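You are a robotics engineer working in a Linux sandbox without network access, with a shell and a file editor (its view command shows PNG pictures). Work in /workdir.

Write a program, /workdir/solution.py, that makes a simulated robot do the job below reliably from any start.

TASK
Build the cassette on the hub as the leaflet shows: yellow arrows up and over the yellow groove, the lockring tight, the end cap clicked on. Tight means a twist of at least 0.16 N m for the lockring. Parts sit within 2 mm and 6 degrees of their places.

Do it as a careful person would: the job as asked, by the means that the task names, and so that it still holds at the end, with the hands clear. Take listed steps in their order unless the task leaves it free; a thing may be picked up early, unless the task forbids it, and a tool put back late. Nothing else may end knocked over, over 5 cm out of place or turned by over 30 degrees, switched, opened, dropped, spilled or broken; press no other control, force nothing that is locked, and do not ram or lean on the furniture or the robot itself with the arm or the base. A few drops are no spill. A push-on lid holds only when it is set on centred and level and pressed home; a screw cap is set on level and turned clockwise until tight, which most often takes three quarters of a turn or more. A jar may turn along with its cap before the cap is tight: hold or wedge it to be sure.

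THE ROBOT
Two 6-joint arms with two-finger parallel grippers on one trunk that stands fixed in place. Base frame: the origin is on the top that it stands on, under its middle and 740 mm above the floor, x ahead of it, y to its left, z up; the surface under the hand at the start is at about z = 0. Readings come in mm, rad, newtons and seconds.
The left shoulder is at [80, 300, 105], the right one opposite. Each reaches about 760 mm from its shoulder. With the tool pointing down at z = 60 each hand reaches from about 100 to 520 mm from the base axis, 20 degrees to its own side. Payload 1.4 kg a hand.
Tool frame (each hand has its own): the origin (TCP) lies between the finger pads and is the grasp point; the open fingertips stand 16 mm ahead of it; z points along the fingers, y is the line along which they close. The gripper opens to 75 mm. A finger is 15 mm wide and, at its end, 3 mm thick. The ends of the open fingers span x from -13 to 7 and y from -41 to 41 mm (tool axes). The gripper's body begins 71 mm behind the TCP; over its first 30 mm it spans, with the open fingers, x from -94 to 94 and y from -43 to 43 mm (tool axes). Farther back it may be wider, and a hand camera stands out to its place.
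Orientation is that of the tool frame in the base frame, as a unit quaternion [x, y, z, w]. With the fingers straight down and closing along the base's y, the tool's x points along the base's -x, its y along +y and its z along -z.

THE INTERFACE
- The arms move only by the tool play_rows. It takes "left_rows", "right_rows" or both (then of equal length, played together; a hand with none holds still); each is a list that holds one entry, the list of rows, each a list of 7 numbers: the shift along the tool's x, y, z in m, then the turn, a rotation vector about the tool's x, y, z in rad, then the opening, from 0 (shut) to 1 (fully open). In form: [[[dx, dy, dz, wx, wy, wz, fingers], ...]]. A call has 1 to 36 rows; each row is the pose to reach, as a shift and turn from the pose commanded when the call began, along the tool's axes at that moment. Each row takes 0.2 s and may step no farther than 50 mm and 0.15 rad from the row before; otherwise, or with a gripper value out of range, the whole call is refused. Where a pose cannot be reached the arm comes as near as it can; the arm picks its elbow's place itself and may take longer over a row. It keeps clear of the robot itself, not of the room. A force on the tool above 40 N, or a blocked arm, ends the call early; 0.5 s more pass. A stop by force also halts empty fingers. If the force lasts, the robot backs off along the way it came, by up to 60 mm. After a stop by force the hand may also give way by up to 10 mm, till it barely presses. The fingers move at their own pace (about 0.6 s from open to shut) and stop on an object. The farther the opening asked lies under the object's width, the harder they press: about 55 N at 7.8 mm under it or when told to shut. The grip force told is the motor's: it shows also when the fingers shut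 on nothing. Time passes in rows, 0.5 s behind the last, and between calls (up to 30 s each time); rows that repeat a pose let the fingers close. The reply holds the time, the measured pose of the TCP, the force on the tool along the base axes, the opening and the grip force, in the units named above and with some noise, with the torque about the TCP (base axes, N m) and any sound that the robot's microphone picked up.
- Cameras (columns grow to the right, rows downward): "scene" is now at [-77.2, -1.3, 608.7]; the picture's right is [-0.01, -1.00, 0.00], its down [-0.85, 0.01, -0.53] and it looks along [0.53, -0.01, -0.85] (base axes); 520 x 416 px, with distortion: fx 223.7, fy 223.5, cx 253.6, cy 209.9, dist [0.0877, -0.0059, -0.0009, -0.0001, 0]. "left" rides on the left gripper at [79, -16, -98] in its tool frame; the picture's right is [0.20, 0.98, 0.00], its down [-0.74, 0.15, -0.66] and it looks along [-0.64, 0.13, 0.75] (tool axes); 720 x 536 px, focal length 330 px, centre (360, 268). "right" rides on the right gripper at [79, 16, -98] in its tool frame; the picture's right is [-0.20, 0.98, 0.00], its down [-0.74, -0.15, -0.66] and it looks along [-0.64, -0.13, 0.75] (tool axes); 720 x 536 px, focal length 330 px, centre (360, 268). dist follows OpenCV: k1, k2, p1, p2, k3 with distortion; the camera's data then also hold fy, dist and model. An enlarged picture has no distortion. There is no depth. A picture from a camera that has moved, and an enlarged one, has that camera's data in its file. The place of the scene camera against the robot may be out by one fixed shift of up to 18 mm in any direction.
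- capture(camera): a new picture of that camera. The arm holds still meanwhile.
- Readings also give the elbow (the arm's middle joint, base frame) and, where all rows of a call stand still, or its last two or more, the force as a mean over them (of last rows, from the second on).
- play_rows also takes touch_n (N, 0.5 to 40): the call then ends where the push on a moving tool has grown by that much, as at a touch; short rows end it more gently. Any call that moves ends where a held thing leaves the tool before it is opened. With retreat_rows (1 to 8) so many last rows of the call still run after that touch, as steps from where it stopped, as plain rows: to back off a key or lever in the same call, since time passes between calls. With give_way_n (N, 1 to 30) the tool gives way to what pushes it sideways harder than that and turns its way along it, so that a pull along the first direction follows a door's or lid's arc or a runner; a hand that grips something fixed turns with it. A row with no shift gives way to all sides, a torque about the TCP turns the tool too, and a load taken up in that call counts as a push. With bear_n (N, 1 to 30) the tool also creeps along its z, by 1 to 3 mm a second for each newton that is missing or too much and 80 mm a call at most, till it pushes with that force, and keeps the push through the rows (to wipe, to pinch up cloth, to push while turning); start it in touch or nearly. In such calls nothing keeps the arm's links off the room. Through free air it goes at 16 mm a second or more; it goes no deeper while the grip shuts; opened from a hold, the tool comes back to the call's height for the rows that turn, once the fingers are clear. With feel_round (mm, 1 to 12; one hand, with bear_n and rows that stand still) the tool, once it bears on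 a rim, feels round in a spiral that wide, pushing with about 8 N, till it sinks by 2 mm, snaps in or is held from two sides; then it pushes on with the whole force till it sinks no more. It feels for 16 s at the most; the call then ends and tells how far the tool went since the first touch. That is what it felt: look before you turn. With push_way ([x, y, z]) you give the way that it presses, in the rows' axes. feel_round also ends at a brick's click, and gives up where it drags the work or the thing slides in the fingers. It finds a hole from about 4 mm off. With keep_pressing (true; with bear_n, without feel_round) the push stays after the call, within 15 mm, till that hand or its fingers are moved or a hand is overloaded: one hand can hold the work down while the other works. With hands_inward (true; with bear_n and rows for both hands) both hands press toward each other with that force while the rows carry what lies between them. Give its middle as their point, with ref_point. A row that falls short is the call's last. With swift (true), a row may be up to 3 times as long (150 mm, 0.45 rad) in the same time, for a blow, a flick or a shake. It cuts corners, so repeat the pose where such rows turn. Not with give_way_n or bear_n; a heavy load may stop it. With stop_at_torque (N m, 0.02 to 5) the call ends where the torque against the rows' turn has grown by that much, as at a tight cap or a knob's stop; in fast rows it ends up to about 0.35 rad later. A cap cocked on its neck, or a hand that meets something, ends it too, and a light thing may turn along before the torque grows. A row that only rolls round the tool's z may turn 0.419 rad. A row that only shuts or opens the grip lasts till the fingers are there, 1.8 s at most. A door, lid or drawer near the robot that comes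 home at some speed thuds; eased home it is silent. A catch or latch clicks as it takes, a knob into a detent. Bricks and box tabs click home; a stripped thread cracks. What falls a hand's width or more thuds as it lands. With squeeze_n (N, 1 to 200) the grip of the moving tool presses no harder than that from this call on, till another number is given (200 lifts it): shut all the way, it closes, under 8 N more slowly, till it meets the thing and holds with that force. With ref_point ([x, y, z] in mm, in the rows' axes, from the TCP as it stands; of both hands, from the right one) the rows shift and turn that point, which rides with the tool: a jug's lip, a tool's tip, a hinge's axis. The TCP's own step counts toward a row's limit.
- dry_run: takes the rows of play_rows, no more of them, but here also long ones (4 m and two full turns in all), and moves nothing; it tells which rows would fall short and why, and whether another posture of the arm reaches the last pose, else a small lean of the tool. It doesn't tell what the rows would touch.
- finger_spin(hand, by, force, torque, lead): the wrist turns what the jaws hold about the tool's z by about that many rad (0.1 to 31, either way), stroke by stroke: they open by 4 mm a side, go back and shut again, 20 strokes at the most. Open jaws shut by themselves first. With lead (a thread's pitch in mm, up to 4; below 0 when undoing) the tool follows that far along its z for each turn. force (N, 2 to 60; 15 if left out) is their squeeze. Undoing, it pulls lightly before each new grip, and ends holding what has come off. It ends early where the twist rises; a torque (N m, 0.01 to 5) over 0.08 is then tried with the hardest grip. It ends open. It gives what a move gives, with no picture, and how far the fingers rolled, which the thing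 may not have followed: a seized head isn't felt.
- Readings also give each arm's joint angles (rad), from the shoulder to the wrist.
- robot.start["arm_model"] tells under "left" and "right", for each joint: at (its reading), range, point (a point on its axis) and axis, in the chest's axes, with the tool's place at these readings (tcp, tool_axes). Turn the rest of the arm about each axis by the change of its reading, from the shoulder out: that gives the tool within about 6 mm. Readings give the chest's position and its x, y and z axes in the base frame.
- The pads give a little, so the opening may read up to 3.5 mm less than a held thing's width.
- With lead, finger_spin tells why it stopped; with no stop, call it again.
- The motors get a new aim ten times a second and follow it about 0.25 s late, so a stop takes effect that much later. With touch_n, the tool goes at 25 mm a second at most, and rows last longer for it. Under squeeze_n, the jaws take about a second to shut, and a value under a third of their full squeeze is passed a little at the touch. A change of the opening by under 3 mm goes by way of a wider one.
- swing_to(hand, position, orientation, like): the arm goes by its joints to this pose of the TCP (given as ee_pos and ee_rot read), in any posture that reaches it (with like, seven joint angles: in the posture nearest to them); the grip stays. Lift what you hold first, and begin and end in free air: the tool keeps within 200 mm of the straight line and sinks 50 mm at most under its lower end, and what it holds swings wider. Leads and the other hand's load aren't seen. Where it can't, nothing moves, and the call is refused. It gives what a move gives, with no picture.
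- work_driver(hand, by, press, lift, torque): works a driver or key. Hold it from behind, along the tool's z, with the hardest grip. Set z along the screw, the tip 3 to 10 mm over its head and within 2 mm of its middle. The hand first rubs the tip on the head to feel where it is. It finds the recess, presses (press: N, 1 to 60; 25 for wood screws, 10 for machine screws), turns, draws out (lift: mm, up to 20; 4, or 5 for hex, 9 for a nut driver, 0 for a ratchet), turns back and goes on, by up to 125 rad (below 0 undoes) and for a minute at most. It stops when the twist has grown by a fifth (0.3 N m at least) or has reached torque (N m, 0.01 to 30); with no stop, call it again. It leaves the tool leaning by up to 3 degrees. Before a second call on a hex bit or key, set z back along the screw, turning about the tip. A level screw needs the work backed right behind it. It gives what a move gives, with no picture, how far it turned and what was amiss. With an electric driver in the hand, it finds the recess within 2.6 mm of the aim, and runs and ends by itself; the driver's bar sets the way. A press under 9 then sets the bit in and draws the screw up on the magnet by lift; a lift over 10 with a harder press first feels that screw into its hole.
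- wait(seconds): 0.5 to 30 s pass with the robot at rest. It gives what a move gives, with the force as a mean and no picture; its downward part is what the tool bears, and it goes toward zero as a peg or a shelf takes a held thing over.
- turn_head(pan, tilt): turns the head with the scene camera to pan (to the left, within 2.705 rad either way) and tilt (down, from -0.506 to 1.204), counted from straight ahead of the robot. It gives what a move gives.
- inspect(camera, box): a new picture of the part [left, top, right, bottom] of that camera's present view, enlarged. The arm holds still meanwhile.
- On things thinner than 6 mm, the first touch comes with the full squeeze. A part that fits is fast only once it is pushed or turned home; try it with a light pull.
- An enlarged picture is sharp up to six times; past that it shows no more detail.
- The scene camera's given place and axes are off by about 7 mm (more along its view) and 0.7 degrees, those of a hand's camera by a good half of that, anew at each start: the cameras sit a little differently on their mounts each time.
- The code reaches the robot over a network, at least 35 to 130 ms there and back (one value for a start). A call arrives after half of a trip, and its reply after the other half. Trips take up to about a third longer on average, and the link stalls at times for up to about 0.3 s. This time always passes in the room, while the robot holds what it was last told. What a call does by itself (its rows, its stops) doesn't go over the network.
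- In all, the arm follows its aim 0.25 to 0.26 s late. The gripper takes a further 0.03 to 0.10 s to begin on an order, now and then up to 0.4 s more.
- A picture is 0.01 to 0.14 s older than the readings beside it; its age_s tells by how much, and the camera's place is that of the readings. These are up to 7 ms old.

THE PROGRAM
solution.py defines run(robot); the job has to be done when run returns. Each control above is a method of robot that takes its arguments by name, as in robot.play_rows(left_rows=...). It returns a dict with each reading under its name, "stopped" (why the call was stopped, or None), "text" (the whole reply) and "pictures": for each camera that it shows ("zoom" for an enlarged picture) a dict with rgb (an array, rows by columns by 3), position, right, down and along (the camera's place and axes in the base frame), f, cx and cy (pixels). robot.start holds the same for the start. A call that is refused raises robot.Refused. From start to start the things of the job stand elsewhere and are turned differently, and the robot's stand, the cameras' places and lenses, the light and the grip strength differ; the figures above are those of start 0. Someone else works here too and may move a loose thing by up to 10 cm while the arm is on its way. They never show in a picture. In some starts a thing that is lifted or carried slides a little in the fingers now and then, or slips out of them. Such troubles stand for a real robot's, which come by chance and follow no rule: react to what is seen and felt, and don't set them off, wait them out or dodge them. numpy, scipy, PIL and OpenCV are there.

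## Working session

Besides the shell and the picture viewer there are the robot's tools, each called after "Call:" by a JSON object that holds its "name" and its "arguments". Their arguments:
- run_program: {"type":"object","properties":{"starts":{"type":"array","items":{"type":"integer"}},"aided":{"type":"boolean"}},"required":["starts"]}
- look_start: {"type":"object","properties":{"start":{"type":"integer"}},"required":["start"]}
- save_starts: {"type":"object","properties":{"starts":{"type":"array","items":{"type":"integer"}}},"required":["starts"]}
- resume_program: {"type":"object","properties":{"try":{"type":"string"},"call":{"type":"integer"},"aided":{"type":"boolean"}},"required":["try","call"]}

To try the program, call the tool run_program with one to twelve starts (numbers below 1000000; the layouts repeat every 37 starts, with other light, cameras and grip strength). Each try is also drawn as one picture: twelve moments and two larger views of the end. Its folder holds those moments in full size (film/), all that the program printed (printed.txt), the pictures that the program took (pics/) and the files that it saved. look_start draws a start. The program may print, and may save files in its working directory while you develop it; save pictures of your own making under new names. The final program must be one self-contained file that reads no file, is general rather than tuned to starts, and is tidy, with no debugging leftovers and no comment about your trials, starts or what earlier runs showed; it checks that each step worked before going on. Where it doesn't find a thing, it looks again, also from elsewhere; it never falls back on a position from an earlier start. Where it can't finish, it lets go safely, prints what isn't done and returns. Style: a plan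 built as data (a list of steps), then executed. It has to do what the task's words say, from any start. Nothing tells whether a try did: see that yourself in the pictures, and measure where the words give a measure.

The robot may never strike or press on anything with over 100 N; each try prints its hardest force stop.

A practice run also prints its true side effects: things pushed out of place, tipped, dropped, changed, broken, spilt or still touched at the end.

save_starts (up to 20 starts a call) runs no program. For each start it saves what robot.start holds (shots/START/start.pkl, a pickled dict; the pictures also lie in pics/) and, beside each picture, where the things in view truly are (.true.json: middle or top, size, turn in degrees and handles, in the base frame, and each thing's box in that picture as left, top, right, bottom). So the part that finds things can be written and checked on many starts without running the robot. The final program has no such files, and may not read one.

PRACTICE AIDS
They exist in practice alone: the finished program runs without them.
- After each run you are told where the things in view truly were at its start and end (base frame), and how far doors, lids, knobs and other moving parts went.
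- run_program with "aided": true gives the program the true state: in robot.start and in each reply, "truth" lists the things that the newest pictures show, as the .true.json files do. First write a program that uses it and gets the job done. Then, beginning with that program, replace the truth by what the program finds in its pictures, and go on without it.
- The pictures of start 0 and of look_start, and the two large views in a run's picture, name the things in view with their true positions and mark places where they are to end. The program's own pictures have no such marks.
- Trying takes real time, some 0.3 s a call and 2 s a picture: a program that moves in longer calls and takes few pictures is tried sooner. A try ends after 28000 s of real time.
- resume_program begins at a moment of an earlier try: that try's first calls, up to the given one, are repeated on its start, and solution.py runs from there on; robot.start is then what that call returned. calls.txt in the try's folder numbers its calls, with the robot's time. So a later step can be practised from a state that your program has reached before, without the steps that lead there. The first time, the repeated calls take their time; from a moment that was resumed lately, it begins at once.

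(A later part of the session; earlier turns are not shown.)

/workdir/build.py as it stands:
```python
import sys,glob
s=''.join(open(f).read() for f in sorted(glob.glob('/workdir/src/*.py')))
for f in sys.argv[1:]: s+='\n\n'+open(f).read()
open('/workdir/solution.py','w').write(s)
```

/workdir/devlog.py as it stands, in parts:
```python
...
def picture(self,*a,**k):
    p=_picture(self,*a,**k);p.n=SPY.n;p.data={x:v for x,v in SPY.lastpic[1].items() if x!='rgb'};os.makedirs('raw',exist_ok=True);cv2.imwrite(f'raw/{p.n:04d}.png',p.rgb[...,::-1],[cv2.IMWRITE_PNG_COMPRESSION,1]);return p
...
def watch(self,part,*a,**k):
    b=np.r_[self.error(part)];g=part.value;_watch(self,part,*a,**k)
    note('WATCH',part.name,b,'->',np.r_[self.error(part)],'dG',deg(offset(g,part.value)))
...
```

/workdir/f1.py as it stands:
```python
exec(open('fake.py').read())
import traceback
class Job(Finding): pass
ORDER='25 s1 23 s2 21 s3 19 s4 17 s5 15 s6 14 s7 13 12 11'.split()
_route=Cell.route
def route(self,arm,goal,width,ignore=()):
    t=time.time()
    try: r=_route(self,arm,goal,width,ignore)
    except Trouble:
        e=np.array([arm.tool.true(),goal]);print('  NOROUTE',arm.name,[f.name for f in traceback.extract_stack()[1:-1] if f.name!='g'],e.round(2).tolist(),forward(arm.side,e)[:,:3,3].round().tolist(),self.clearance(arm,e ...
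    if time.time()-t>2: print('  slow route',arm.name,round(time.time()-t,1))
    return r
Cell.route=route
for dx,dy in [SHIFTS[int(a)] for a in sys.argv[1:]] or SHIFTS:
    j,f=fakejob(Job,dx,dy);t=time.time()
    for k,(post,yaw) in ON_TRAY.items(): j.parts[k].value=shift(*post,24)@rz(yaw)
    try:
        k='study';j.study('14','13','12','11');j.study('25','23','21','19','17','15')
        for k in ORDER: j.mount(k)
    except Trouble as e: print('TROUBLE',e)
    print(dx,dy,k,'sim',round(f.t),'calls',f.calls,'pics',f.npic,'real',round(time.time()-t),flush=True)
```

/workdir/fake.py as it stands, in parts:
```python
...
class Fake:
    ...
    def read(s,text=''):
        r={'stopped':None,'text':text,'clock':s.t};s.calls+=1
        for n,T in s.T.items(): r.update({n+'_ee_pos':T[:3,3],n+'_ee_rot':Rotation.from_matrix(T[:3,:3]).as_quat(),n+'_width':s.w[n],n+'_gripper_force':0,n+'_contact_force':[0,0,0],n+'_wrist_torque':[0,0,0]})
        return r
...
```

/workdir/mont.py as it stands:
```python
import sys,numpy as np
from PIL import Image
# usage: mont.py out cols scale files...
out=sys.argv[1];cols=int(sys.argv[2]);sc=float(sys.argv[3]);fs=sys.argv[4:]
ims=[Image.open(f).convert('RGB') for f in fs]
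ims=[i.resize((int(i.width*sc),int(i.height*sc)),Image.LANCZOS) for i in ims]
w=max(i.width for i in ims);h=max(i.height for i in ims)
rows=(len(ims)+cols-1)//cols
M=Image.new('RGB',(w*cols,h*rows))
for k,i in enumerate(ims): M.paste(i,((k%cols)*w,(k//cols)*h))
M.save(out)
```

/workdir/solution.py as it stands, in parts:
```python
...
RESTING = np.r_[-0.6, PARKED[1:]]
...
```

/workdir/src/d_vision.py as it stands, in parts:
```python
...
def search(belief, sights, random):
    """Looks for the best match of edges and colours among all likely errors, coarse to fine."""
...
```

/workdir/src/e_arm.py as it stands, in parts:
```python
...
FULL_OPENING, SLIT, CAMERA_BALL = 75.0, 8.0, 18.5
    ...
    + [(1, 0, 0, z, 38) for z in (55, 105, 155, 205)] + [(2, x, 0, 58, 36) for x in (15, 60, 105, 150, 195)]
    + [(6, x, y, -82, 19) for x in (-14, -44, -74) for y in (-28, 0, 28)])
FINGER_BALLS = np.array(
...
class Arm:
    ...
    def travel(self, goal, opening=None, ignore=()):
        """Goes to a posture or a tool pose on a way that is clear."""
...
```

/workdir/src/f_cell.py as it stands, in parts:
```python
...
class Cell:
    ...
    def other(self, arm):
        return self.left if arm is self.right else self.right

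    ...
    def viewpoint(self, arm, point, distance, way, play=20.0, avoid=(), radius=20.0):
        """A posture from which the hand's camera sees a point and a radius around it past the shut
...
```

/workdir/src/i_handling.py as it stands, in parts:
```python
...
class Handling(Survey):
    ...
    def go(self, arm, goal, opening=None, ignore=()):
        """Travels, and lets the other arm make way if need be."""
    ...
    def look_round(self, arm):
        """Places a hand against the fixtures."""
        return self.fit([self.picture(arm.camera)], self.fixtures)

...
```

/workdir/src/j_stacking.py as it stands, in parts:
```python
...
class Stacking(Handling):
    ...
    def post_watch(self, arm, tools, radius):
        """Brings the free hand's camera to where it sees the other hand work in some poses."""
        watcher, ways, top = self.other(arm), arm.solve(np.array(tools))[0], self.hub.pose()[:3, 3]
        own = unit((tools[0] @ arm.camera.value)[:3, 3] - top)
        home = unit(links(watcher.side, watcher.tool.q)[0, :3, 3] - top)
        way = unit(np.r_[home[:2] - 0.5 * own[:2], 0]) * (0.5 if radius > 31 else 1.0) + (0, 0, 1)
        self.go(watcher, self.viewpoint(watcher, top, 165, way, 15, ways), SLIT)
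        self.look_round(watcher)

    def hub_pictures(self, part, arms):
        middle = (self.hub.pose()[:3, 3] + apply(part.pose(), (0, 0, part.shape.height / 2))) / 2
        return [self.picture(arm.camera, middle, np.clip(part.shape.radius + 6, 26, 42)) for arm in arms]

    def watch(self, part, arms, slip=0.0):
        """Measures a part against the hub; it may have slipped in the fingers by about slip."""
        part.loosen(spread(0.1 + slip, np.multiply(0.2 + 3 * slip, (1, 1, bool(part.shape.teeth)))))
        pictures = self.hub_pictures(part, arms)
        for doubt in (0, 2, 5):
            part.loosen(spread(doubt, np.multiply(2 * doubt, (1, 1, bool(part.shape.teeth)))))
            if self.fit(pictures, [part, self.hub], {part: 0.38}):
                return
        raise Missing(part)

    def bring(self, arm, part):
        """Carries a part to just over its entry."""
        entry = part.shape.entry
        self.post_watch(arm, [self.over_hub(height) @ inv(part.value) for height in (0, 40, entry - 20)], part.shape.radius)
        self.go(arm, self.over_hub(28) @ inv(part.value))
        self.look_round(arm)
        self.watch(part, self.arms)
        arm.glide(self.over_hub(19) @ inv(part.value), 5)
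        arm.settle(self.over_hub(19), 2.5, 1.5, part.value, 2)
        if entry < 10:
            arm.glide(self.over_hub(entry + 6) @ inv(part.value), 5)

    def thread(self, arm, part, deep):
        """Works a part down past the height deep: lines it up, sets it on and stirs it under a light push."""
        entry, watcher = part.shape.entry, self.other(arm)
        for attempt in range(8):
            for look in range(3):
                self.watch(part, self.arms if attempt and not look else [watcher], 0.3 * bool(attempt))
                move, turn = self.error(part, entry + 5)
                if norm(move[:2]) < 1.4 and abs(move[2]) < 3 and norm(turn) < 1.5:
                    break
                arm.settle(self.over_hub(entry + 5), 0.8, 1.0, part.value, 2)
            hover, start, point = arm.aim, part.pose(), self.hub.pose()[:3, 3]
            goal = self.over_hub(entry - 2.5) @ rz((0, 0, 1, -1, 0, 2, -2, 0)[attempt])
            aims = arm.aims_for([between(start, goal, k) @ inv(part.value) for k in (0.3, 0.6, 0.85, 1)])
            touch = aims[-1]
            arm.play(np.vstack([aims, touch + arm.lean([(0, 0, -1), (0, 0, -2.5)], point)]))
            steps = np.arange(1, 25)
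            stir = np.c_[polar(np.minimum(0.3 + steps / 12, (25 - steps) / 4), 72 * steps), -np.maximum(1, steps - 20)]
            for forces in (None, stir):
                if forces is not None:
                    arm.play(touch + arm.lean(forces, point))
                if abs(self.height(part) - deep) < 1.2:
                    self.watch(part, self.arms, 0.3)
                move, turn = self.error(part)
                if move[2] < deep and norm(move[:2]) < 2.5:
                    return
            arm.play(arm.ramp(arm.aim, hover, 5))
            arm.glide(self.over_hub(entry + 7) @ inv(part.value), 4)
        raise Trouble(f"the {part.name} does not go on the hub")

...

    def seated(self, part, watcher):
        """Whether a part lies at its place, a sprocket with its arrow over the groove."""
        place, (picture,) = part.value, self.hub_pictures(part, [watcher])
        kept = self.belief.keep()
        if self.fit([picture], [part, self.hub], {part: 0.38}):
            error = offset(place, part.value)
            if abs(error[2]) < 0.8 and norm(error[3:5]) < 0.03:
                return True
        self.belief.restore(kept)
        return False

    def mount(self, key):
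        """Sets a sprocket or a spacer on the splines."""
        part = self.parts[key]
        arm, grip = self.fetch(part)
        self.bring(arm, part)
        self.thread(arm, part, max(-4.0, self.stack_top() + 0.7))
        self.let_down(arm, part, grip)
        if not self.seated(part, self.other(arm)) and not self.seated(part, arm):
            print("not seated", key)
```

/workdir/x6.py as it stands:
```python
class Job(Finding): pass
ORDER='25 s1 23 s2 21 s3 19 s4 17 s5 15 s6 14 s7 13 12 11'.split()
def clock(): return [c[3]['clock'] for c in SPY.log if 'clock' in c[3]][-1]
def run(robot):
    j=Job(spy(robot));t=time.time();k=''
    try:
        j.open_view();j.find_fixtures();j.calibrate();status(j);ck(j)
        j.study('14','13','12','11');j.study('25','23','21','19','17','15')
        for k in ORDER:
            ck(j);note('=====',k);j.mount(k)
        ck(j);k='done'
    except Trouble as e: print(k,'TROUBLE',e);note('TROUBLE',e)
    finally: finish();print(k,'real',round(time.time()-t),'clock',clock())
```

```bash
cd /workdir; python - <<'E'
s=open('src/e_arm.py').read().replace("for y in (-28, 0, 28)","for y in (-25, 0, 25)");open('src/e_arm.py','w').write(s)
s=open('src/j_stacking.py').read()
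s=s.replace('''        """Brings the free hand's camera to where it sees the other hand work in some poses."""''','''        """Brings the free hand's camera to where it sees the other hand work in some poses. If
        there is no room for it, the head's camera watches."""''')
s=s.replace('''        self.go(watcher, self.viewpoint(watcher, top, 165, way, 15, ways), SLIT)
        self.look_round(watcher)
''','''        try:
            self.go(watcher, self.viewpoint(watcher, top, 165, way, 15, ways), SLIT)
            self.look_round(watcher)
            self.watchers = [watcher.camera, arm.camera]
        except Trouble:
            watcher.travel(RESTING)
            self.watchers = [self.scene, arm.camera]
''')
s=s.replace('''    def hub_pictures(self, part, arms):''','''    def hub_pictures(self, part, cameras):''').replace("[self.picture(arm.camera, middle, np.clip(part.shape.radius + 6, 26, 42)) for arm in arms]","[self.picture(camera, middle, np.clip(part.shape.radius + 6, 26, 42)) for camera in cameras]")
s=s.replace("def watch(self, part, arms, slip=0.0):","def watch(self, part, slip=0.0, both=True):").replace("pictures = self.hub_pictures(part, arms)\n","pictures = self.hub_pictures(part, self.watchers[:1 + (both or self.scene in self.watchers)])\n")
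s=s.replace("self.watch(part, self.arms)\n","self.watch(part)\n").replace("entry, watcher = part.shape.entry, self.other(arm)","entry = part.shape.entry")
s=s.replace("self.watch(part, self.arms if attempt and not look else [watcher], 0.3 * bool(attempt))","self.watch(part, 0.3 * bool(attempt), attempt > 0 and look == 0)").replace("self.watch(part, self.arms, 0.3)","self.watch(part, 0.3)")
s=s.replace("def seated(self, part, watcher):","def seated(self, part, camera):").replace("self.hub_pictures(part, [watcher])","self.hub_pictures(part, [camera])")
s=s.replace("if not self.seated(part, self.other(arm)) and not self.seated(part, arm):","if not any(self.seated(part, camera) for camera in self.watchers):")
open('src/j_stacking.py','w').write(s)
E
(timeout 570 python f1.py 4 5 0 > /tmp/a.txt 2>&1 &  timeout 570 python f1.py 6 3 1 > /tmp/b.txt 2>&1; wait); cat /tmp/a.txt /tmp/b.txt | grep -v slow | tail -20 | cut -c1-250;python build.py devlog.py x6.py
```

```text
-50 -350 11 sim 705 calls 286 pics 205 real 35
-100 -350 11 sim 655 calls 273 pics 195 real 47
0 0 11 sim 645 calls 263 pics 186 real 36
-150 -350 11 sim 693 calls 275 pics 196 real 59
0 -350 11 sim 693 calls 284 pics 206 real 32
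0 -250 11 sim 684 calls 284 pics 206 real 43
```

```bash
cd /workdir; python build.py devlog.py x6.py; python -c "import solution; print('ok')"
```

```text
ok
```

Call:
{"name": "run_program", "arguments": {"starts": [0,12,15,1]}}

```text
start 0: the program ran to its end; ended at 497 s after 305 calls; force stops 0; side effects: cst is still touched; picture: runs/021_start0/film.png
truly, at the start (base frame, mm): twenty-five tooth sprocket middle [387.0, 243.0, 61.0], turned 90.0 degrees; cassette spacer middle [256.0, -210.0, 25.0], turned -90.0 degrees; twenty-three tooth sprocket middle [388.0, 128.0, 57.0], turned 90.0 degrees; cassette spacer middle [256.0, -350.0, 25.0], turned -90.0 degrees; twenty-one tooth sprocket middle [333.0, 128.0, 53.0], turned 90.0 degrees; cassette spacer middle [328.0, -140.0, 25.0], turned -90.0 degrees; nineteen tooth sprocket middle [278.0, 243.0, 49.0], turned 90.0 degrees; cassette spacer middle [328.0, -280.0, 25.0], turned -90.0 degrees; seventeen tooth sprocket middle [333.0, 243.0, 44.0], turned 90.0 degrees; cassette spacer middle [400.0, -140.0, 25.0], turned -90.0 degrees; fifteen tooth sprocket middle [278.0, 128.0, 40.0], turned 90.0 degrees; cassette spacer middle [400.0, -280.0, 25.0], turned -90.0 degrees; fourteen tooth sprocket middle [328.0, -210.0, 25.0], turned -122.0 degrees; cassette spacer middle [400.0, -350.0, 25.0], turned -90.0 degrees; thirteen tooth sprocket middle [256.0, -140.0, 25.0], turned -99.0 degrees; twelve tooth sprocket middle [328.0, -350.0, 26.0], turned -76.0 degrees
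truly, at the end (base frame, mm): twenty-five tooth sprocket middle [348.0, -30.0, 107.0], turned -90.0 degrees; cassette spacer middle [256.0, -210.0, 25.0], turned -90.0 degrees; twenty-three tooth sprocket middle [348.0, -30.0, 111.0], turned -89.0 degrees; cassette spacer middle [256.0, -350.0, 25.0], turned -90.0 degrees; twenty-one tooth sprocket middle [350.0, -32.0, 149.0], turned -90.0 degrees; nineteen tooth sprocket middle [278.0, 243.0, 49.0], turned 90.0 degrees; cassette spacer middle [328.0, -280.0, 25.0], turned -90.0 degrees; seventeen tooth sprocket middle [333.0, 243.0, 44.0], turned 90.0 degrees; cassette spacer middle [348.0, -30.0, 113.0], turned -139.0 degrees; fifteen tooth sprocket middle [278.0, 128.0, 40.0], turned 90.0 degrees; fourteen tooth sprocket middle [328.0, -210.0, 25.0], turned -122.0 degrees; thirteen tooth sprocket middle [256.0, -140.0, 25.0], turned -99.0 degrees; twelve tooth sprocket middle [328.0, -350.0, 26.0], turned -76.0 degrees; eleven tooth sprocket middle [256.0, -280.0, 26.0], turned -53.0 degrees; axle end cap middle [209.0, -23.0, 8.0], turned 145.0 degrees; leaflet middle [590.0, 0.0, 133.0], turned -87.0 degrees
21 TROUBLE the 21-tooth sprocket does not go on the hub
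21 real 919 clock 496.7

start 12: the program ran to its end; ended at 387 s after 218 calls; force stops 0; side effects: cst is still touched; picture: runs/021_start12/film.png
truly, at the start (base frame, mm): twenty-five tooth sprocket middle [237.0, -107.0, 61.0], turned 90.0 degrees; cassette spacer middle [106.0, -560.0, 25.0], turned -90.0 degrees; twenty-three tooth sprocket middle [238.0, -222.0, 57.0], turned 90.0 degrees; cassette spacer middle [106.0, -700.0, 25.0], turned -90.0 degrees; twenty-one tooth sprocket middle [183.0, -222.0, 53.0], turned 90.0 degrees; cassette spacer middle [178.0, -490.0, 25.0], turned -90.0 degrees; nineteen tooth sprocket middle [128.0, -107.0, 49.0], turned 90.0 degrees; cassette spacer middle [178.0, -630.0, 25.0], turned -90.0 degrees; seventeen tooth sprocket middle [183.0, -107.0, 44.0], turned 90.0 degrees; cassette spacer middle [250.0, -490.0, 25.0], turned -90.0 degrees; fifteen tooth sprocket middle [128.0, -222.0, 40.0], turned 90.0 degrees; cassette spacer middle [250.0, -630.0, 25.0], turned -90.0 degrees; fourteen tooth sprocket middle [178.0, -560.0, 25.0], turned -122.0 degrees; cassette spacer middle [250.0, -700.0, 25.0], turned -90.0 degrees; thirteen tooth sprocket middle [106.0, -490.0, 25.0], turned -99.0 degrees; twelve tooth sprocket middle [178.0, -700.0, 26.0], turned -76.0 degrees
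truly, at the end (base frame, mm): twenty-five tooth sprocket middle [198.0, -380.0, 107.0], turned -90.0 degrees; twenty-three tooth sprocket middle [195.0, -381.0, 149.0], turned 19.0 degrees; twenty-one tooth sprocket middle [183.0, -222.0, 53.0], turned 90.0 degrees; cassette spacer middle [198.0, -380.0, 109.0], turned -150.0 degrees; nineteen tooth sprocket middle [128.0, -107.0, 49.0], turned 90.0 degrees; seventeen tooth sprocket middle [183.0, -107.0, 44.0], turned 90.0 degrees; cassette spacer middle [250.0, -490.0, 25.0], turned -90.0 degrees; fifteen tooth sprocket middle [128.0, -222.0, 40.0], turned 90.0 degrees; fourteen tooth sprocket middle [178.0, -560.0, 25.0], turned -122.0 degrees; thirteen tooth sprocket middle [106.0, -490.0, 25.0], turned -99.0 degrees; lockring middle [324.0, -285.0, 6.0], turned 136.0 degrees; axle end cap middle [349.0, -171.0, 8.0], turned -136.0 degrees; leaflet middle [482.0, -380.0, 133.0], turned -90.0 degrees; hex driver middle [268.0, 47.0, 76.0], turned -90.0 degrees; dust shield middle [126.0, 38.0, 21.0], turned -90.0 degrees; lower pulley middle [208.0, 57.0, 22.0], turned -90.0 degrees
23 TROUBLE the 23-tooth sprocket does not go on the hub
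23 real 683 clock 386.7

start 15: the program ran to its end; ended at 364 s after 229 calls; force stops 0; side effects: none; picture: runs/021_start15/film.png
truly, at the start (base frame, mm): twenty-five tooth sprocket middle [387.0, -107.0, 61.0], turned 90.0 degrees; cassette spacer middle [256.0, -560.0, 25.0], turned -90.0 degrees; twenty-three tooth sprocket middle [388.0, -222.0, 57.0], turned 90.0 degrees; cassette spacer middle [256.0, -700.0, 25.0], turned -90.0 degrees; twenty-one tooth sprocket middle [333.0, -222.0, 53.0], turned 90.0 degrees; cassette spacer middle [328.0, -490.0, 25.0], turned -90.0 degrees; nineteen tooth sprocket middle [278.0, -107.0, 49.0], turned 90.0 degrees; cassette spacer middle [328.0, -630.0, 25.0], turned -90.0 degrees; seventeen tooth sprocket middle [333.0, -107.0, 44.0], turned 90.0 degrees; cassette spacer middle [400.0, -490.0, 25.0], turned -90.0 degrees; fifteen tooth sprocket middle [278.0, -222.0, 40.0], turned 90.0 degrees; cassette spacer middle [400.0, -630.0, 25.0], turned -90.0 degrees; fourteen tooth sprocket middle [328.0, -560.0, 25.0], turned -122.0 degrees; cassette spacer middle [400.0, -700.0, 25.0], turned -90.0 degrees; thirteen tooth sprocket middle [256.0, -490.0, 25.0], turned -99.0 degrees; twelve tooth sprocket middle [328.0, -700.0, 26.0], turned -76.0 degrees
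truly, at the end (base frame, mm): twenty-five tooth sprocket middle [348.0, -380.0, 107.0], turned -90.0 degrees; cassette spacer middle [256.0, -560.0, 25.0], turned -90.0 degrees; twenty-three tooth sprocket middle [348.0, -380.0, 111.0], turned -90.0 degrees; twenty-one tooth sprocket middle [334.0, -223.0, 52.0], turned 90.0 degrees; nineteen tooth sprocket middle [278.0, -107.0, 49.0], turned 90.0 degrees; seventeen tooth sprocket middle [333.0, -107.0, 44.0], turned 90.0 degrees; cassette spacer middle [348.0, -380.0, 113.0], turned -150.0 degrees; fifteen tooth sprocket middle [278.0, -222.0, 40.0], turned 90.0 degrees; leaflet middle [582.0, -304.0, 133.0], turned -81.0 degrees; outer cage plate middle [301.0, 463.0, 27.0], turned -90.0 degrees; hex driver middle [418.0, 47.0, 76.0], turned -90.0 degrees; dust shield middle [276.0, 38.0, 21.0], turned -90.0 degrees; pulley bush middle [310.0, 55.0, 23.0], turned -90.0 degrees; lower pulley middle [358.0, 57.0, 22.0], turned -90.0 degrees; inner cage plate middle [393.0, 465.0, 22.0], turned -90.0 degrees; dust shield middle [276.0, 76.0, 21.0], turned -90.0 degrees
21 TROUBLE the 21-tooth sprocket is not where it was
21 real 627 clock 363.0

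start 1: the program ran to its end; ended at 329 s after 196 calls; force stops 0; side effects: cst is still touched; picture: runs/021_start1/film.png
truly, at the start (base frame, mm): twenty-five tooth sprocket middle [387.0, 243.0, 61.0], turned 90.0 degrees; cassette spacer middle [256.0, -210.0, 25.0], turned -90.0 degrees; twenty-three tooth sprocket middle [388.0, 128.0, 57.0], turned 90.0 degrees; cassette spacer middle [256.0, -350.0, 25.0], turned -90.0 degrees; twenty-one tooth sprocket middle [333.0, 128.0, 53.0], turned 90.0 degrees; cassette spacer middle [328.0, -140.0, 25.0], turned -90.0 degrees; nineteen tooth sprocket middle [278.0, 243.0, 49.0], turned 90.0 degrees; cassette spacer middle [328.0, -280.0, 25.0], turned -90.0 degrees; seventeen tooth sprocket middle [333.0, 243.0, 44.0], turned 90.0 degrees; cassette spacer middle [400.0, -140.0, 25.0], turned -90.0 degrees; fifteen tooth sprocket middle [278.0, 128.0, 40.0], turned 90.0 degrees; cassette spacer middle [400.0, -280.0, 25.0], turned -90.0 degrees; fourteen tooth sprocket middle [328.0, -210.0, 25.0], turned -122.0 degrees; cassette spacer middle [400.0, -350.0, 25.0], turned -90.0 degrees; thirteen tooth sprocket middle [256.0, -140.0, 25.0], turned -99.0 degrees; twelve tooth sprocket middle [328.0, -350.0, 26.0], turned -76.0 degrees
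truly, at the end (base frame, mm): twenty-five tooth sprocket middle [348.0, -30.0, 107.0], turned -90.0 degrees; cassette spacer middle [256.0, -210.0, 25.0], turned -90.0 degrees; twenty-three tooth sprocket middle [348.0, -30.0, 150.0], turned 35.0 degrees; twenty-one tooth sprocket middle [333.0, 128.0, 53.0], turned 90.0 degrees; cassette spacer middle [348.0, -30.0, 109.0], turned -110.0 degrees; nineteen tooth sprocket middle [278.0, 243.0, 49.0], turned 90.0 degrees; cassette spacer middle [328.0, -280.0, 25.0], turned -90.0 degrees; seventeen tooth sprocket middle [333.0, 243.0, 44.0], turned 90.0 degrees; cassette spacer middle [400.0, -140.0, 25.0], turned -90.0 degrees; fifteen tooth sprocket middle [278.0, 128.0, 40.0], turned 90.0 degrees; cassette spacer middle [400.0, -280.0, 25.0], turned -90.0 degrees; fourteen tooth sprocket middle [328.0, -210.0, 25.0], turned -122.0 degrees; cassette spacer middle [400.0, -350.0, 25.0], turned -90.0 degrees; thirteen tooth sprocket middle [256.0, -140.0, 25.0], turned -99.0 degrees; lockring middle [460.0, -318.0, 14.0], turned 88.0 degrees; leaflet middle [592.0, -38.0, 133.0], turned -86.0 degrees
23 TROUBLE the 23-tooth sprocket does not go on the hub
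23 real 555 clock 328.7
```

```bash
cd /workdir; for s in 1 12; do echo == $s; awk '/CHECKPOINT/{c++} c==1' runs/021_start$s/dev.txt | cut -c1-170; done
```

```text
== 1
39 CHECKPOINT
40    play r 15 lag [ 0.01  0.03  0.07  0.13 -0.11  0.28] F [ 0.1 -0.8 -0.5] w 8.2 g 0.1  
41 fit ['rightx1.0'] OK tray q0.78 d1.5/0.3 t0.2
42 fit ['rightx3.9'] OK 14-tooth  q0.67 d0.3/0.1 tray q0.72 d0.2/0.1 t0.2
43 fit ['rightx6.0'] OK 12-tooth  q0.57 d0.1/0.1 tray q0.62 d0.1/0.0 t0.2
44 fit ['rightx5.8'] OK 11-tooth  q0.67 d0.4/0.1 tray q0.63 d0.2/0.1 t0.3
45    play r 10 lag [ 0.03  0.24  0.2  -0.17  0.06 -0.27] F [ 0.5 -1.5  1.6] w 8.2 g 0.0  
46 fit ['rightx1.0'] OK hub q0.70 d1.5/0.2 tray q0.71 d1.3/0.2 t0.3
47 fit ['rightx3.8'] OK 13-tooth  q0.72 d0.3/0.0 tray q0.57 d0.2/0.0 t0.2
48    play l 9 lag [ 0.12 -0.14  0.08 -0.18  0.19  0.22] F [-0.9 -0.6  1.3] w 8.2 g 0.1  
49 fit ['leftx1.0'] OK rack q0.69 d1.4/0.3 t0.2
50 fit ['leftx3.9'] OK 25-tooth  q0.58 d1.6/1.1 t0.2
51 fit ['leftx3.5'] OK 23-tooth  q0.57 d0.5/1.2 t0.2
51 fit ['leftx3.5'] OK 23-tooth  q0.55 d0.1/2.1 t0.2
52 fit ['leftx3.0'] OK 21-tooth  q0.50 d0.5/1.0 t0.1
53 fit ['leftx3.1'] OK 19-tooth  q0.49 d0.7/0.8 rack q0.56 d0.1/0.0 t0.2
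54 fit ['leftx4.4'] OK 17-tooth  q0.51 d0.8/0.8 t0.3
55    play l 5 lag [ 0.51  0.62 -0.19 -0.02  0.66  0.71] F [1.3 1.  0.1] w 8.2 g 0.1  
56 fit ['leftx1.0'] OK hub q0.49 d1.8/0.2 freehub q0.53 d1.7/0.2 rack q0.74 d1.0/0.2 t0.3
57 fit ['leftx3.0'] OK 15-tooth  q0.45 d0.6/1.0 rack q0.80 d0.2/0.0 t0.2
== 12
40 CHECKPOINT
41    play r 27 lag [ 0.04  0.24  0.2  -0.04 -0.16  0.46] F [ 1.2 -0.1  1.2] w 8.3 g 0.1  
42 fit ['rightx1.0'] OK hub q0.54 d2.7/0.7 tray q0.72 d3.5/0.7 rack q0.52 d3.1/0.7 t0.4
43 fit ['rightx4.4'] OK 14-tooth  q0.66 d0.1/0.0 tray q0.67 d0.1/0.0 t0.2
44 fit ['rightx5.5'] OK 13-tooth  q0.61 d0.3/0.1 tray q0.61 d0.1/0.1 t0.2
45 fit ['rightx5.6'] OK 11-tooth  q0.66 d0.1/0.0 tray q0.65 d0.1/0.0 t0.2
46    play r 7 lag [ 0.17  0.24  0.11 -0.57 -0.23 -0.25] F [ 1.1  3.8 -0.5] w 8.3 g 0.1  
47 fit ['rightx1.0'] OK tray q0.70 d1.1/0.1 t0.2
48 fit ['rightx3.7'] OK 12-tooth  q0.63 d0.4/0.1 tray q0.71 d0.3/0.1 t0.3
49    play r 30 lag [ 0.11  0.14  0.37 -0.19  0.25  0.25] F [-1.5  1.6  3.3] w 8.3 g 0.0  
50 fit ['rightx1.0'] OK hub q0.55 d1.9/0.7 freehub q0.68 d1.1/0.7 rack q0.82 d2.7/0.7 t0.3
51 fit ['rightx3.7'] OK 25-tooth  q0.59 d1.0/1.5 t0.2
52 fit ['rightx3.6'] OK 23-tooth  q0.54 d0.3/1.1 t0.1
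52 fit ['rightx3.6'] OK 23-tooth  q0.50 d0.1/7.5 t0.2
52 fit ['rightx3.6'] OK 23-tooth  q0.50 d0.0/3.9 t0.1
53 fit ['rightx3.0'] OK 21-tooth  q0.48 d0.4/0.8 t0.2
54 fit ['rightx2.7'] OK 19-tooth  q0.48 d0.8/0.6 t0.1
55 fit ['rightx4.1'] OK 17-tooth  q0.51 d0.7/0.7 t0.3
56 fit ['rightx2.7'] OK 15-tooth  q0.46 d0.3/0.9 rack q0.78 d0.1/0.0 t0.2
```

```bash
cd /workdir; sed -n '/===== 21/,$p' runs/021_start15/dev.txt | cut -c1-200; sed -n '/===== 21/,$p' runs/021_start0/dev.txt | cut -c1-200 | head -60
```

```text
225 ===== 21
225 >> take right 21-tooth sprocket  t 351.2
226    play l 28 lag [ 0.09 -0.13  0.26  0.18  0.23 -0.03] F [0.3 2.  3.9] w 8.2 g 0.1  
227    play r 17 lag [ 0.15 -0.    0.31  0.01 -0.34  0.41] F [ 0.5 -1.2  0.6] w 21.8 g 0.1  
228 fit ['rightx1.0'] OK hub q0.76 d3.2/0.5 tray q0.77 d4.4/0.5 rack q0.79 d2.7/0.5 t0.2
229 fit ['rightx2.8'] REJECTED 21-tooth  q0.31 d0.0/0.0 rack q0.62 d0.0/0.0 t0.2
229 TROUBLE the 21-tooth sprocket is not where it was
215 ===== 21
215 >> take left 21-tooth sprocket  t 337.7
216    play r 22 lag [-0.78 -0.21  0.11  0.05 -0.66 -0.38] F [1.  0.1 1.9] w 52.5 g 0.1  
217    play l 28 lag [ 0.21 -0.5  -0.21  0.54  0.29 -0.21] F [ 0.5  0.9 -0.2] w 22.1 g 0.1  
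218 fit ['leftx1.0'] OK hub q0.43 d2.8/0.5 rack q0.80 d2.3/0.5 t0.3
219 fit ['leftx2.8'] OK 21-tooth  q0.48 d0.4/0.2 rack q0.67 d0.2/0.1 t0.3
220    play l 4 lag [ 0.28 -0.6   0.24 -0.18  0.55 -0.09] F [ 3.1 -2.1  1.3] w 22.1 g 0.0  
221 fit ['leftx2.5'] OK 21-tooth  q0.50 d0.9/0.2 rack q0.67 d1.1/0.2 t0.2
222    play l 5 lag [ 0.13 -0.28  0.29 -0.29  0.47  0.18] F [0.8 0.  0.9] w 22.1 g 0.1  
223    play l 1 lag [-0.01  0.01 -0.2  -0.02  0.3   0.32] F [ 1.6 -1.1 -0.6] w 22.1 g 0.1  
224    play l 2 lag [ 0.04  0.04 -0.25  0.25  0.34 -0.05] F [ 1.9 -0.4  0.2] w 1.1 g 55.0 {'squeeze_n': 200} 
225    play l 5 lag [ 0.03 -0.08 -0.67  0.63  0.37 -0.06] F [ 0.   1.  -1.5] w 1.1 g 54.6  
225 >> hand_over left 21-tooth sprocket    t 358.2
226    play l 36 lag [-0.19 -0.29  0.06 -0.27 -0.02  0.02] F [ 0.5 -0.4  1.6] w 1.1 g 55.1  
227 fit ['leftx1.0'] OK  t0.1
228 fit ['leftx2.2'] OK 21-tooth  q0.51 d0.4/0.2 t0.1
229    play r 22 lag [-0.1   0.26 -0.   -0.3  -0.19  0.2 ] F [-2.4 -1.6 -1. ] w 21.4 g 0.0  
230 fit ['rightx1.0'] OK  t0.1
231 fit ['rightx2.4'] OK 21-tooth  q0.55 d6.8/1.2 t0.1
232    play r 5 lag [-0.01  0.37 -0.34  0.07  0.09  0.12] F [-1.2 -1.2 -1.5] w 21.4 g 0.1  
233 fit ['rightx2.4'] OK 21-tooth  q0.49 d2.1/0.2 t0.1
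234    play r 5 lag [ 0.17  0.45 -0.42  0.21  0.4   0.07] F [-2.1 -1.4  0.3] w 21.4 g 0.1  
235    play r 2 lag [ 0.03  0.45 -0.3  -0.    0.15 -0.11] F [-0.4 -0.5 -0.3] w 1.1 g 54.9 {'squeeze_n': 200} 
236    play l 2 lag [-0.27 -0.2   0.   -0.49 -0.14  0.12] F [-0.1 -0.1  0.4] w 22.1 g 0.0  
237    play l 7 lag [-0.16 -0.56  0.06  0.59 -0.21 -0.12] F [0.5 0.  0.4] w 22.1 g 0.1  
237 >> bring right 21-tooth sprocket t 380.7
238    play r 21 lag [-0.77  0.01 -0.63 -0.15 -0.83 -0.75] F [ 0.7 -0.2  0.3] w 1.1 g 54.7  
239    play l 13 lag [ 0.1   0.41 -0.72  0.66  0.24 -0.12] F [-1.   1.3 -0.2] w 7.9 g 0.0  
240 fit ['leftx1.0'] OK hub q0.72 d1.9/0.2 freehub q0.59 d1.6/0.2 tray q0.63 d2.6/0.2 rack q0.70 d1.2/0.2 t0.3
241    play r 21 lag [-0.07  0.86 -0.21 -1.95 -0.39  0.89] F [-3.4  0.  -0.2] w 1.1 g 54.9  [ 0.65 -0.02 27.25  0.44 -0.39 -0.31]
242 fit ['rightx1.0'] OK hub q0.50 d3.1/0.7 freehub q0.58 d1.6/0.7 tray q0.54 d3.0/0.7 rack q0.52 d3.2/0.7 t0.3
244 fit ['leftx2.4', 'rightx2.9'] OK 21-tooth  q0.59 d7.2/2.8 freehub q0.53 d0.1/0.0 t0.4
244 WATCH 21-tooth sprocket [-0.35  0.27 28.11  0.42  0.28 -0.35] -> [ 4.3   5.82 28.13  0.44  0.34  2.42] dG [ 4.43  5.3  -0.06  0.02  0.03  2.75]
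245    play r 3 lag [ 0.07  0.1  -0.14 -0.55  0.23  0.31] F [ 5.3  0.5 -0.3] w 1.1 g 55.1  [ 0.54  0.49 18.39 -0.28  0.11  0.46]
246    play r 3 lag [ 0.06  0.31 -0.06 -0.82  0.21  0.14] F [ 1.6 -0.2  0.3] w 1.1 g 55.2  [-0.2  -0.06  6.67 -0.05 -0.13 -0.02]
246 >> thread right 21-tooth sprocket  t 398.4
247 fit ['leftx2.5'] OK 21-tooth  q0.62 d0.1/0.3 freehub q0.55 d0.2/0.0 t0.2
247 WATCH 21-tooth sprocket [-0.2  -0.06  6.67 -0.05 -0.13 -0.02] -> [-0.14 -0.12  6.71  0.14 -0.03  0.18] dG [-0.02 -0.03  0.01  0.17  0.03  0.14]
248    play r 6 lag [ 0.08  1.16  0.77  1.92  0.39 -0.87] F [-0.5 -0.5  3.7] w 1.1 g 55.0  [-0.63 -0.19  2.5  -0.46  1.26  0.14]
249    play r 24 lag [-0.05  1.26  1.01  3.29 -0.06 -1.54] F [-0.6 -0.6  7.4] w 1.1 g 55.0  [-1.8  -0.56  2.11 -0.56  1.1  -0.17]
250    play r 8 lag [-0.   -0.19 -0.25 -0.36 -0.19  0.21] F [ 0.1 -0.6  0.6] w 1.1 g 54.8  [-0.79 -0.47  3.79  0.21 -0.35 -0.16]
251    play r 1 lag [ 0.03 -0.29 -0.17 -0.27 -0.06  0.37] F [0.5 0.5 0.3] w 1.1 g 54.7  [-0.11  0.08  6.38  0.02  0.24  0.08]
253 fit ['leftx2.5', 'rightx2.8'] OK 21-tooth  q0.61 d0.7/0.2 freehub q0.47 d0.1/0.0 t0.5
253 WATCH 21-tooth sprocket [-0.11  0.08  6.38  0.02  0.24  0.08] -> [-0.15 -0.5   6.26 -0.05  0.43  0.06] dG [-0.08 -0.12 -0.01 -0.12 -0.09 -0.09]
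254    play r 6 lag [ 0.05  0.81  0.36  2.26 -0.1  -0.67] F [-1.   0.2  3.8] w 1.1 g 54.8  [-0.08  0.13  2.17 -0.41  0.97 -0.05]
255    play r 24 lag [ 0.06  1.21  0.85  2.33  0.54 -1.02] F [-3.5 -1.1  6.3] w 1.1 g 54.8  [ 0.98  0.29  1.42 -0.23  0.37  0.53]
256    play r 8 lag [-0.01  0.13 -0.29 -1.44  0.14  0.63] F [ 0.7 -0.4  0.2] w 1.1 g 55.0  [ 1.58 -0.44  5.3   0.21 -0.31  0.29]
257    play r 1 lag [-0.14  0.19 -0.28 -1.24  0.22  0.64] F [-3.2  0.1  1.4] w 1.1 g 54.9  [ 0.86 -0.65  7.32 -0.06  0.27  0.2 ]
259 fit ['leftx2.5', 'rightx2.8'] OK 21-tooth  q0.60 d0.7/0.3 freehub q0.56 d0.1/0.0 t0.5
259 WATCH 21-tooth sprocket [ 0.86 -0.65  7.32 -0.06  0.27  0.2 ] -> [ 0.86 -0.03  7.53 -0.04  0.6   0.23] dG [ 0.22  0.41  0.08 -0.01  0.03  0.04]
260    play r 1 lag [-0.15 -0.07 -0.16 -0.14 -0.05  0.03] F [ 0.5 -0.5  2.1] w 1.1 g 55.0  [-1.2  -0.22  7.41 -0.38  0.51 -0.19]
261    play r 1 lag [-0.02 -0.27  0.02  0.15  0.05 -0.19] F [-0.3  0.1  0.1] w 1.1 g 55.1  [-1.52  0.38  6.01 -0.25  0.24 -0.1 ]
262 fit ['leftx2.6'] OK 21-tooth  q0.62 d0.7/0.3 freehub q0.53 d0.0/0.0 t0.2
262 WATCH 21-tooth sprocket [-1.52  0.38  6.01 -0.25  0.24 -0.1 ] -> [-1.13 -0.23  6.12  0.08  0.28 -0.13] dG [ 0.09 -0.39  0.05  0.33  0.02 -0.09]
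263    play r 6 lag [ 0.01  0.86  0.83  2.13  0.2  -0.96] F [-4.7  0.7  6.4] w 1.1 g 54.5  [-0.43 -0.06  2.19 -0.28  1.05  1.14]
264    play r 24 lag [-0.16  1.58  0.75  2.71 -0.43 -1.24] F [1.  0.6 4.3] w 1.1 g 54.6  [-0.68 -0.3   2.19 -0.2   0.87  0.65]
265    play r 8 lag [ 0.07  0.16  0.18 -1.83  0.38  0.73] F [ 0.6  0.1 -0.3] w 1.1 g 55.2  [-0.61  0.23  4.27  0.59 -0.37  0.09]
266    play r 1 lag [ 0.06  0.19  0.13 -0.84  0.12  0.46] F [-0.1  0.6 -0.1] w 1.1 g 55.1  [-0.68  0.04  8.71 -0.29  0.65 -0.27]
268 fit ['leftx2.5', 'rightx2.8'] OK 21-tooth  q0.60 d0.3/0.4 freehub q0.52 d0.1/0.0 t0.5
268 WATCH 21-tooth sprocket [-0.68  0.04  8.71 -0.29  0.65 -0.27] -> [-0.64 -0.02  8.43 -0.5   0.83 -0.03] dG [-0.15  0.21 -0.13 -0.27 -0.14  0.16]
```

```bash
cd /workdir; python mont.py /tmp/m.png 3 0.7 runs/021_start1/fit/0051.jpg runs/021_start1/fit/0051b.jpg runs/021_start12/fit/0052bb.jpg runs/021_start15/fit/0229.jpg runs/021_start0/fit/0231.jpg runs/021_start0/fit/0233.jpg && echo ok
```

```text
ok
```

View /tmp/m.png

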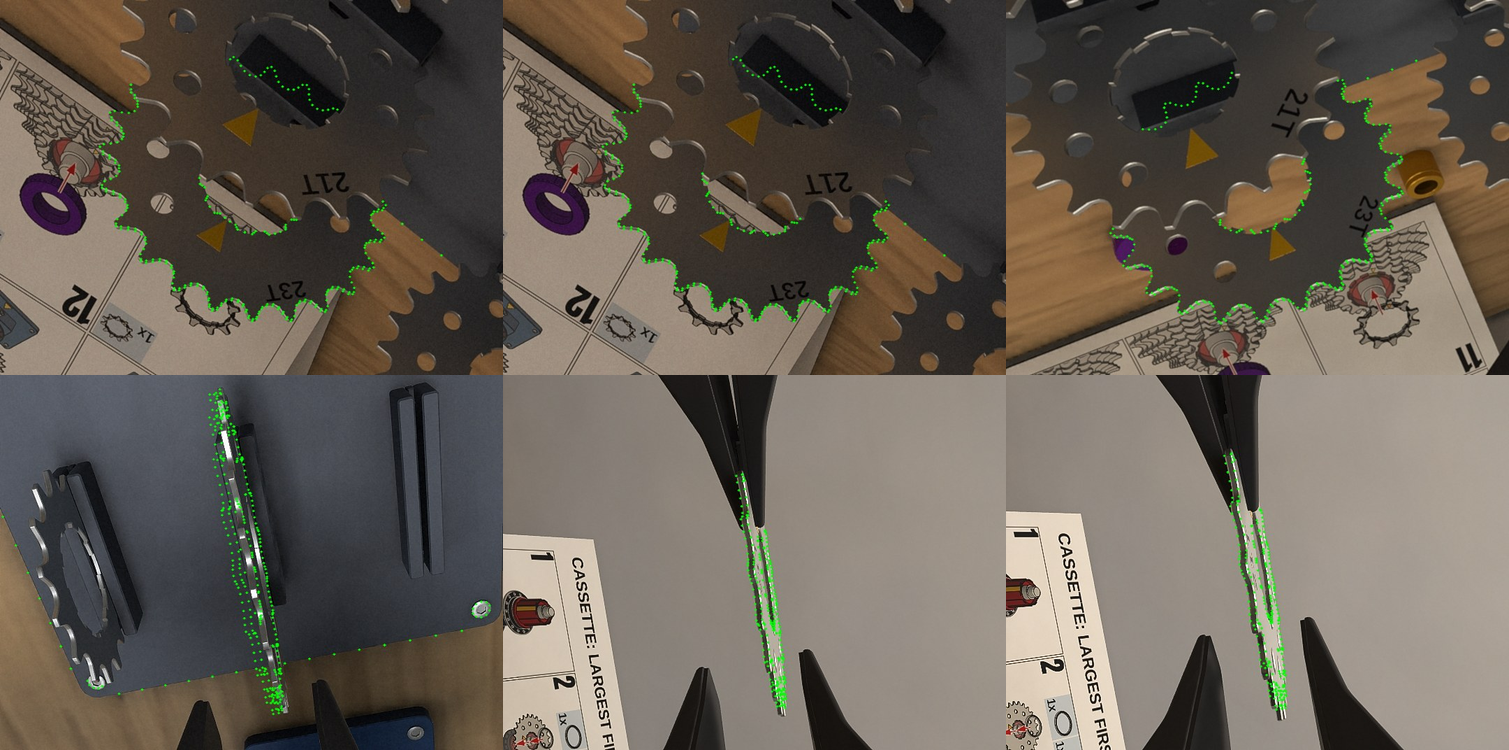

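```bash
cd /workdir; cat > sm.py <<'E'
import sys,re,glob
# one line per part: time, handovers, first dG, thread attempts, seated quality
for d in sorted(glob.glob('runs/%s*'%sys.argv[1])):
    print(d)
    for b in open(d+'/dev.txt').read().split('===== ')[1:]:
        L=b.split('\n');t=[float(x) for x in re.findall(r' t ([\d.]+)\n',b)] or [0]
        w=[l for l in L if 'WATCH' in l];th=b.split('>> thread')[1].split('>> let_down')[0] if '>> thread' in b else ''
        ld=b.split('>> let_down')[1].split('>> seated')[0] if '>> let_down' in b else ''
        z=[re.findall(r'\[([^\]]*)\]\s*$',l)[0].split()[2] for l in (th+ld).split('\n') if re.search(r'play . (6|24) ',l) and l.count('[')>2]
        zl=[re.findall(r'\[([^\]]*)\]\s*$',l)[0].split()[2] for l in ld.split('\n') if 'play' in l and l.count('[')>2]
        se=b.split('>> seated',1)[1] if '>> seated' in b else ''
        print(' ',L[0].ljust(3),'t%d+%d'%(t[0],t[-1]-t[0]),''.join(x[0] for x in re.findall(r'>> (?:take|hand_over|bring) (\w+)',b)),'dG',np_ if (np_:=' '.join('%.1f'%float(x) for x in re.findall(r'dG \[([^\]]*)',w[0])[0].split()) if w else '') else '','z',' '.join(z[:7]),'|',' '.join(zl),'|',' '.join(re.findall(r'(?:OK|REJECTED) .{3,9} q([\d.]+ d[\d./]+)',se)[:4]),re.findall(r'<< seated (\w)',se),'REJ%d'%b.count('REJECTED') if 'REJECTED' in b else '',*[l[:90] for l in L if 'TROUBLE' in l or 'STOPPED' in l or 'text:' in l][:3])
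E
python sm.py 021
```

```text
runs/021_start0
  25  t93+38 ll dG -0.6 -1.4 -0.1 -0.1 0.2 -0.3 z -17.25 | -35.3 -33.58 | 0.67 d0.3/0.2 ['T'] 
  s1  t132+45 rr dG -0.9 -0.4 -0.5 -0.2 0.4 0.0 z -3.36 -7.5 | -30.04 -30.02 | 0.47 d0.2/0.2 ['T']  113   text: right hand out of reach, approached as far as the arm can: row 1 (row 1: the a
  23  t177+114 llrlr dG 0.3 -1.9 0.2 0.5 -0.3 -0.1 z -7.52 | -25.51 -20.79 | 0.63 d0.4/0.7 ['T'] 
  s2  t291+45 rr dG -0.5 -0.2 -0.1 0.2 0.4 0.0 z -5.66 -25.42 | -25.42 -25.46 -25.64 | 0.42 d0.3/0.3 ['T'] REJ1
  21  t337+60 llr dG 4.4 5.3 -0.1 0.0 0.0 2.8 z 2.5 2.11 2.17 1.42 2.19 2.19 2.37 |  |  []  305 TROUBLE the 21-tooth sprocket does not go on the hub
runs/021_start1
  25  t86+44 ll dG -0.3 0.4 0.0 -0.1 0.3 -0.3 z -1.47 -19.17 | -36.94 -37.87 | 0.60 d0.3/0.3 ['T'] 
  s1  t131+41 rr dG -1.2 -0.7 -0.4 -0.1 0.3 0.0 z -6.32 | -28.58 -28.5 -28.73 | 0.51 d0.3/0.2 ['T'] 
  23  t172+59 llr dG 0.2 -0.5 -0.2 0.2 -0.1 0.0 z -0.66 -1.28 -1.08 -1.59 -0.62 -1.5 -0.73 |  |  []  196 TROUBLE the 23-tooth sprocket does not go on the hub
runs/021_start12
  25  t99+70 rrl dG -0.7 0.8 -0.2 -0.3 -0.1 -0.1 z -23.99 | -35.01 -34.08 | 0.58 d0.5/0.5 ['T'] 
  s1  t169+43 rr dG -0.3 0.2 -1.2 0.1 0.3 -0.0 z -4.21 -7.19 | -31.45 -31.63 | 0.46 d0.5/0.2 ['T'] 
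  23  t212+65 rrl dG 0.8 0.0 -0.1 -0.1 0.0 -0.1 z -2.07 -2.46 -1.34 -1.5 -3.47 -1.08 -1.71 |  |  [] REJ1 218 TROUBLE the 23-tooth sprocket does not go on the hub
runs/021_start15
  25  t96+102 llrl dG -0.9 -1.1 -0.0 -0.1 -0.0 1.4 z -0.74 -20.3 | -33.38 -34.05 | 0.61 d0.4/0.3 ['T'] 
  s1  t198+33 rr dG -0.2 -0.1 -0.1 0.1 0.2 0.0 z -8.24 -31.48 | -31.48 -31.36 | 0.54 d0.4/0.2 ['T'] 
  23  t231+83 llrl dG -1.2 -0.9 -0.3 0.5 0.0 1.3 z -25.13 | -24.98 | 0.63 d0.3/0.2 ['T'] 
  s2  t315+36 rr dG -0.1 -0.0 -0.4 0.3 0.1 0.0 z -5.01 -27.15 | -27.15 -26.84 | 0.49 d0.4/0.2 ['T'] 
  21  t351+0 r dG  z  |  |  [] REJ1 229 TROUBLE the 21-tooth sprocket is not where it was
```

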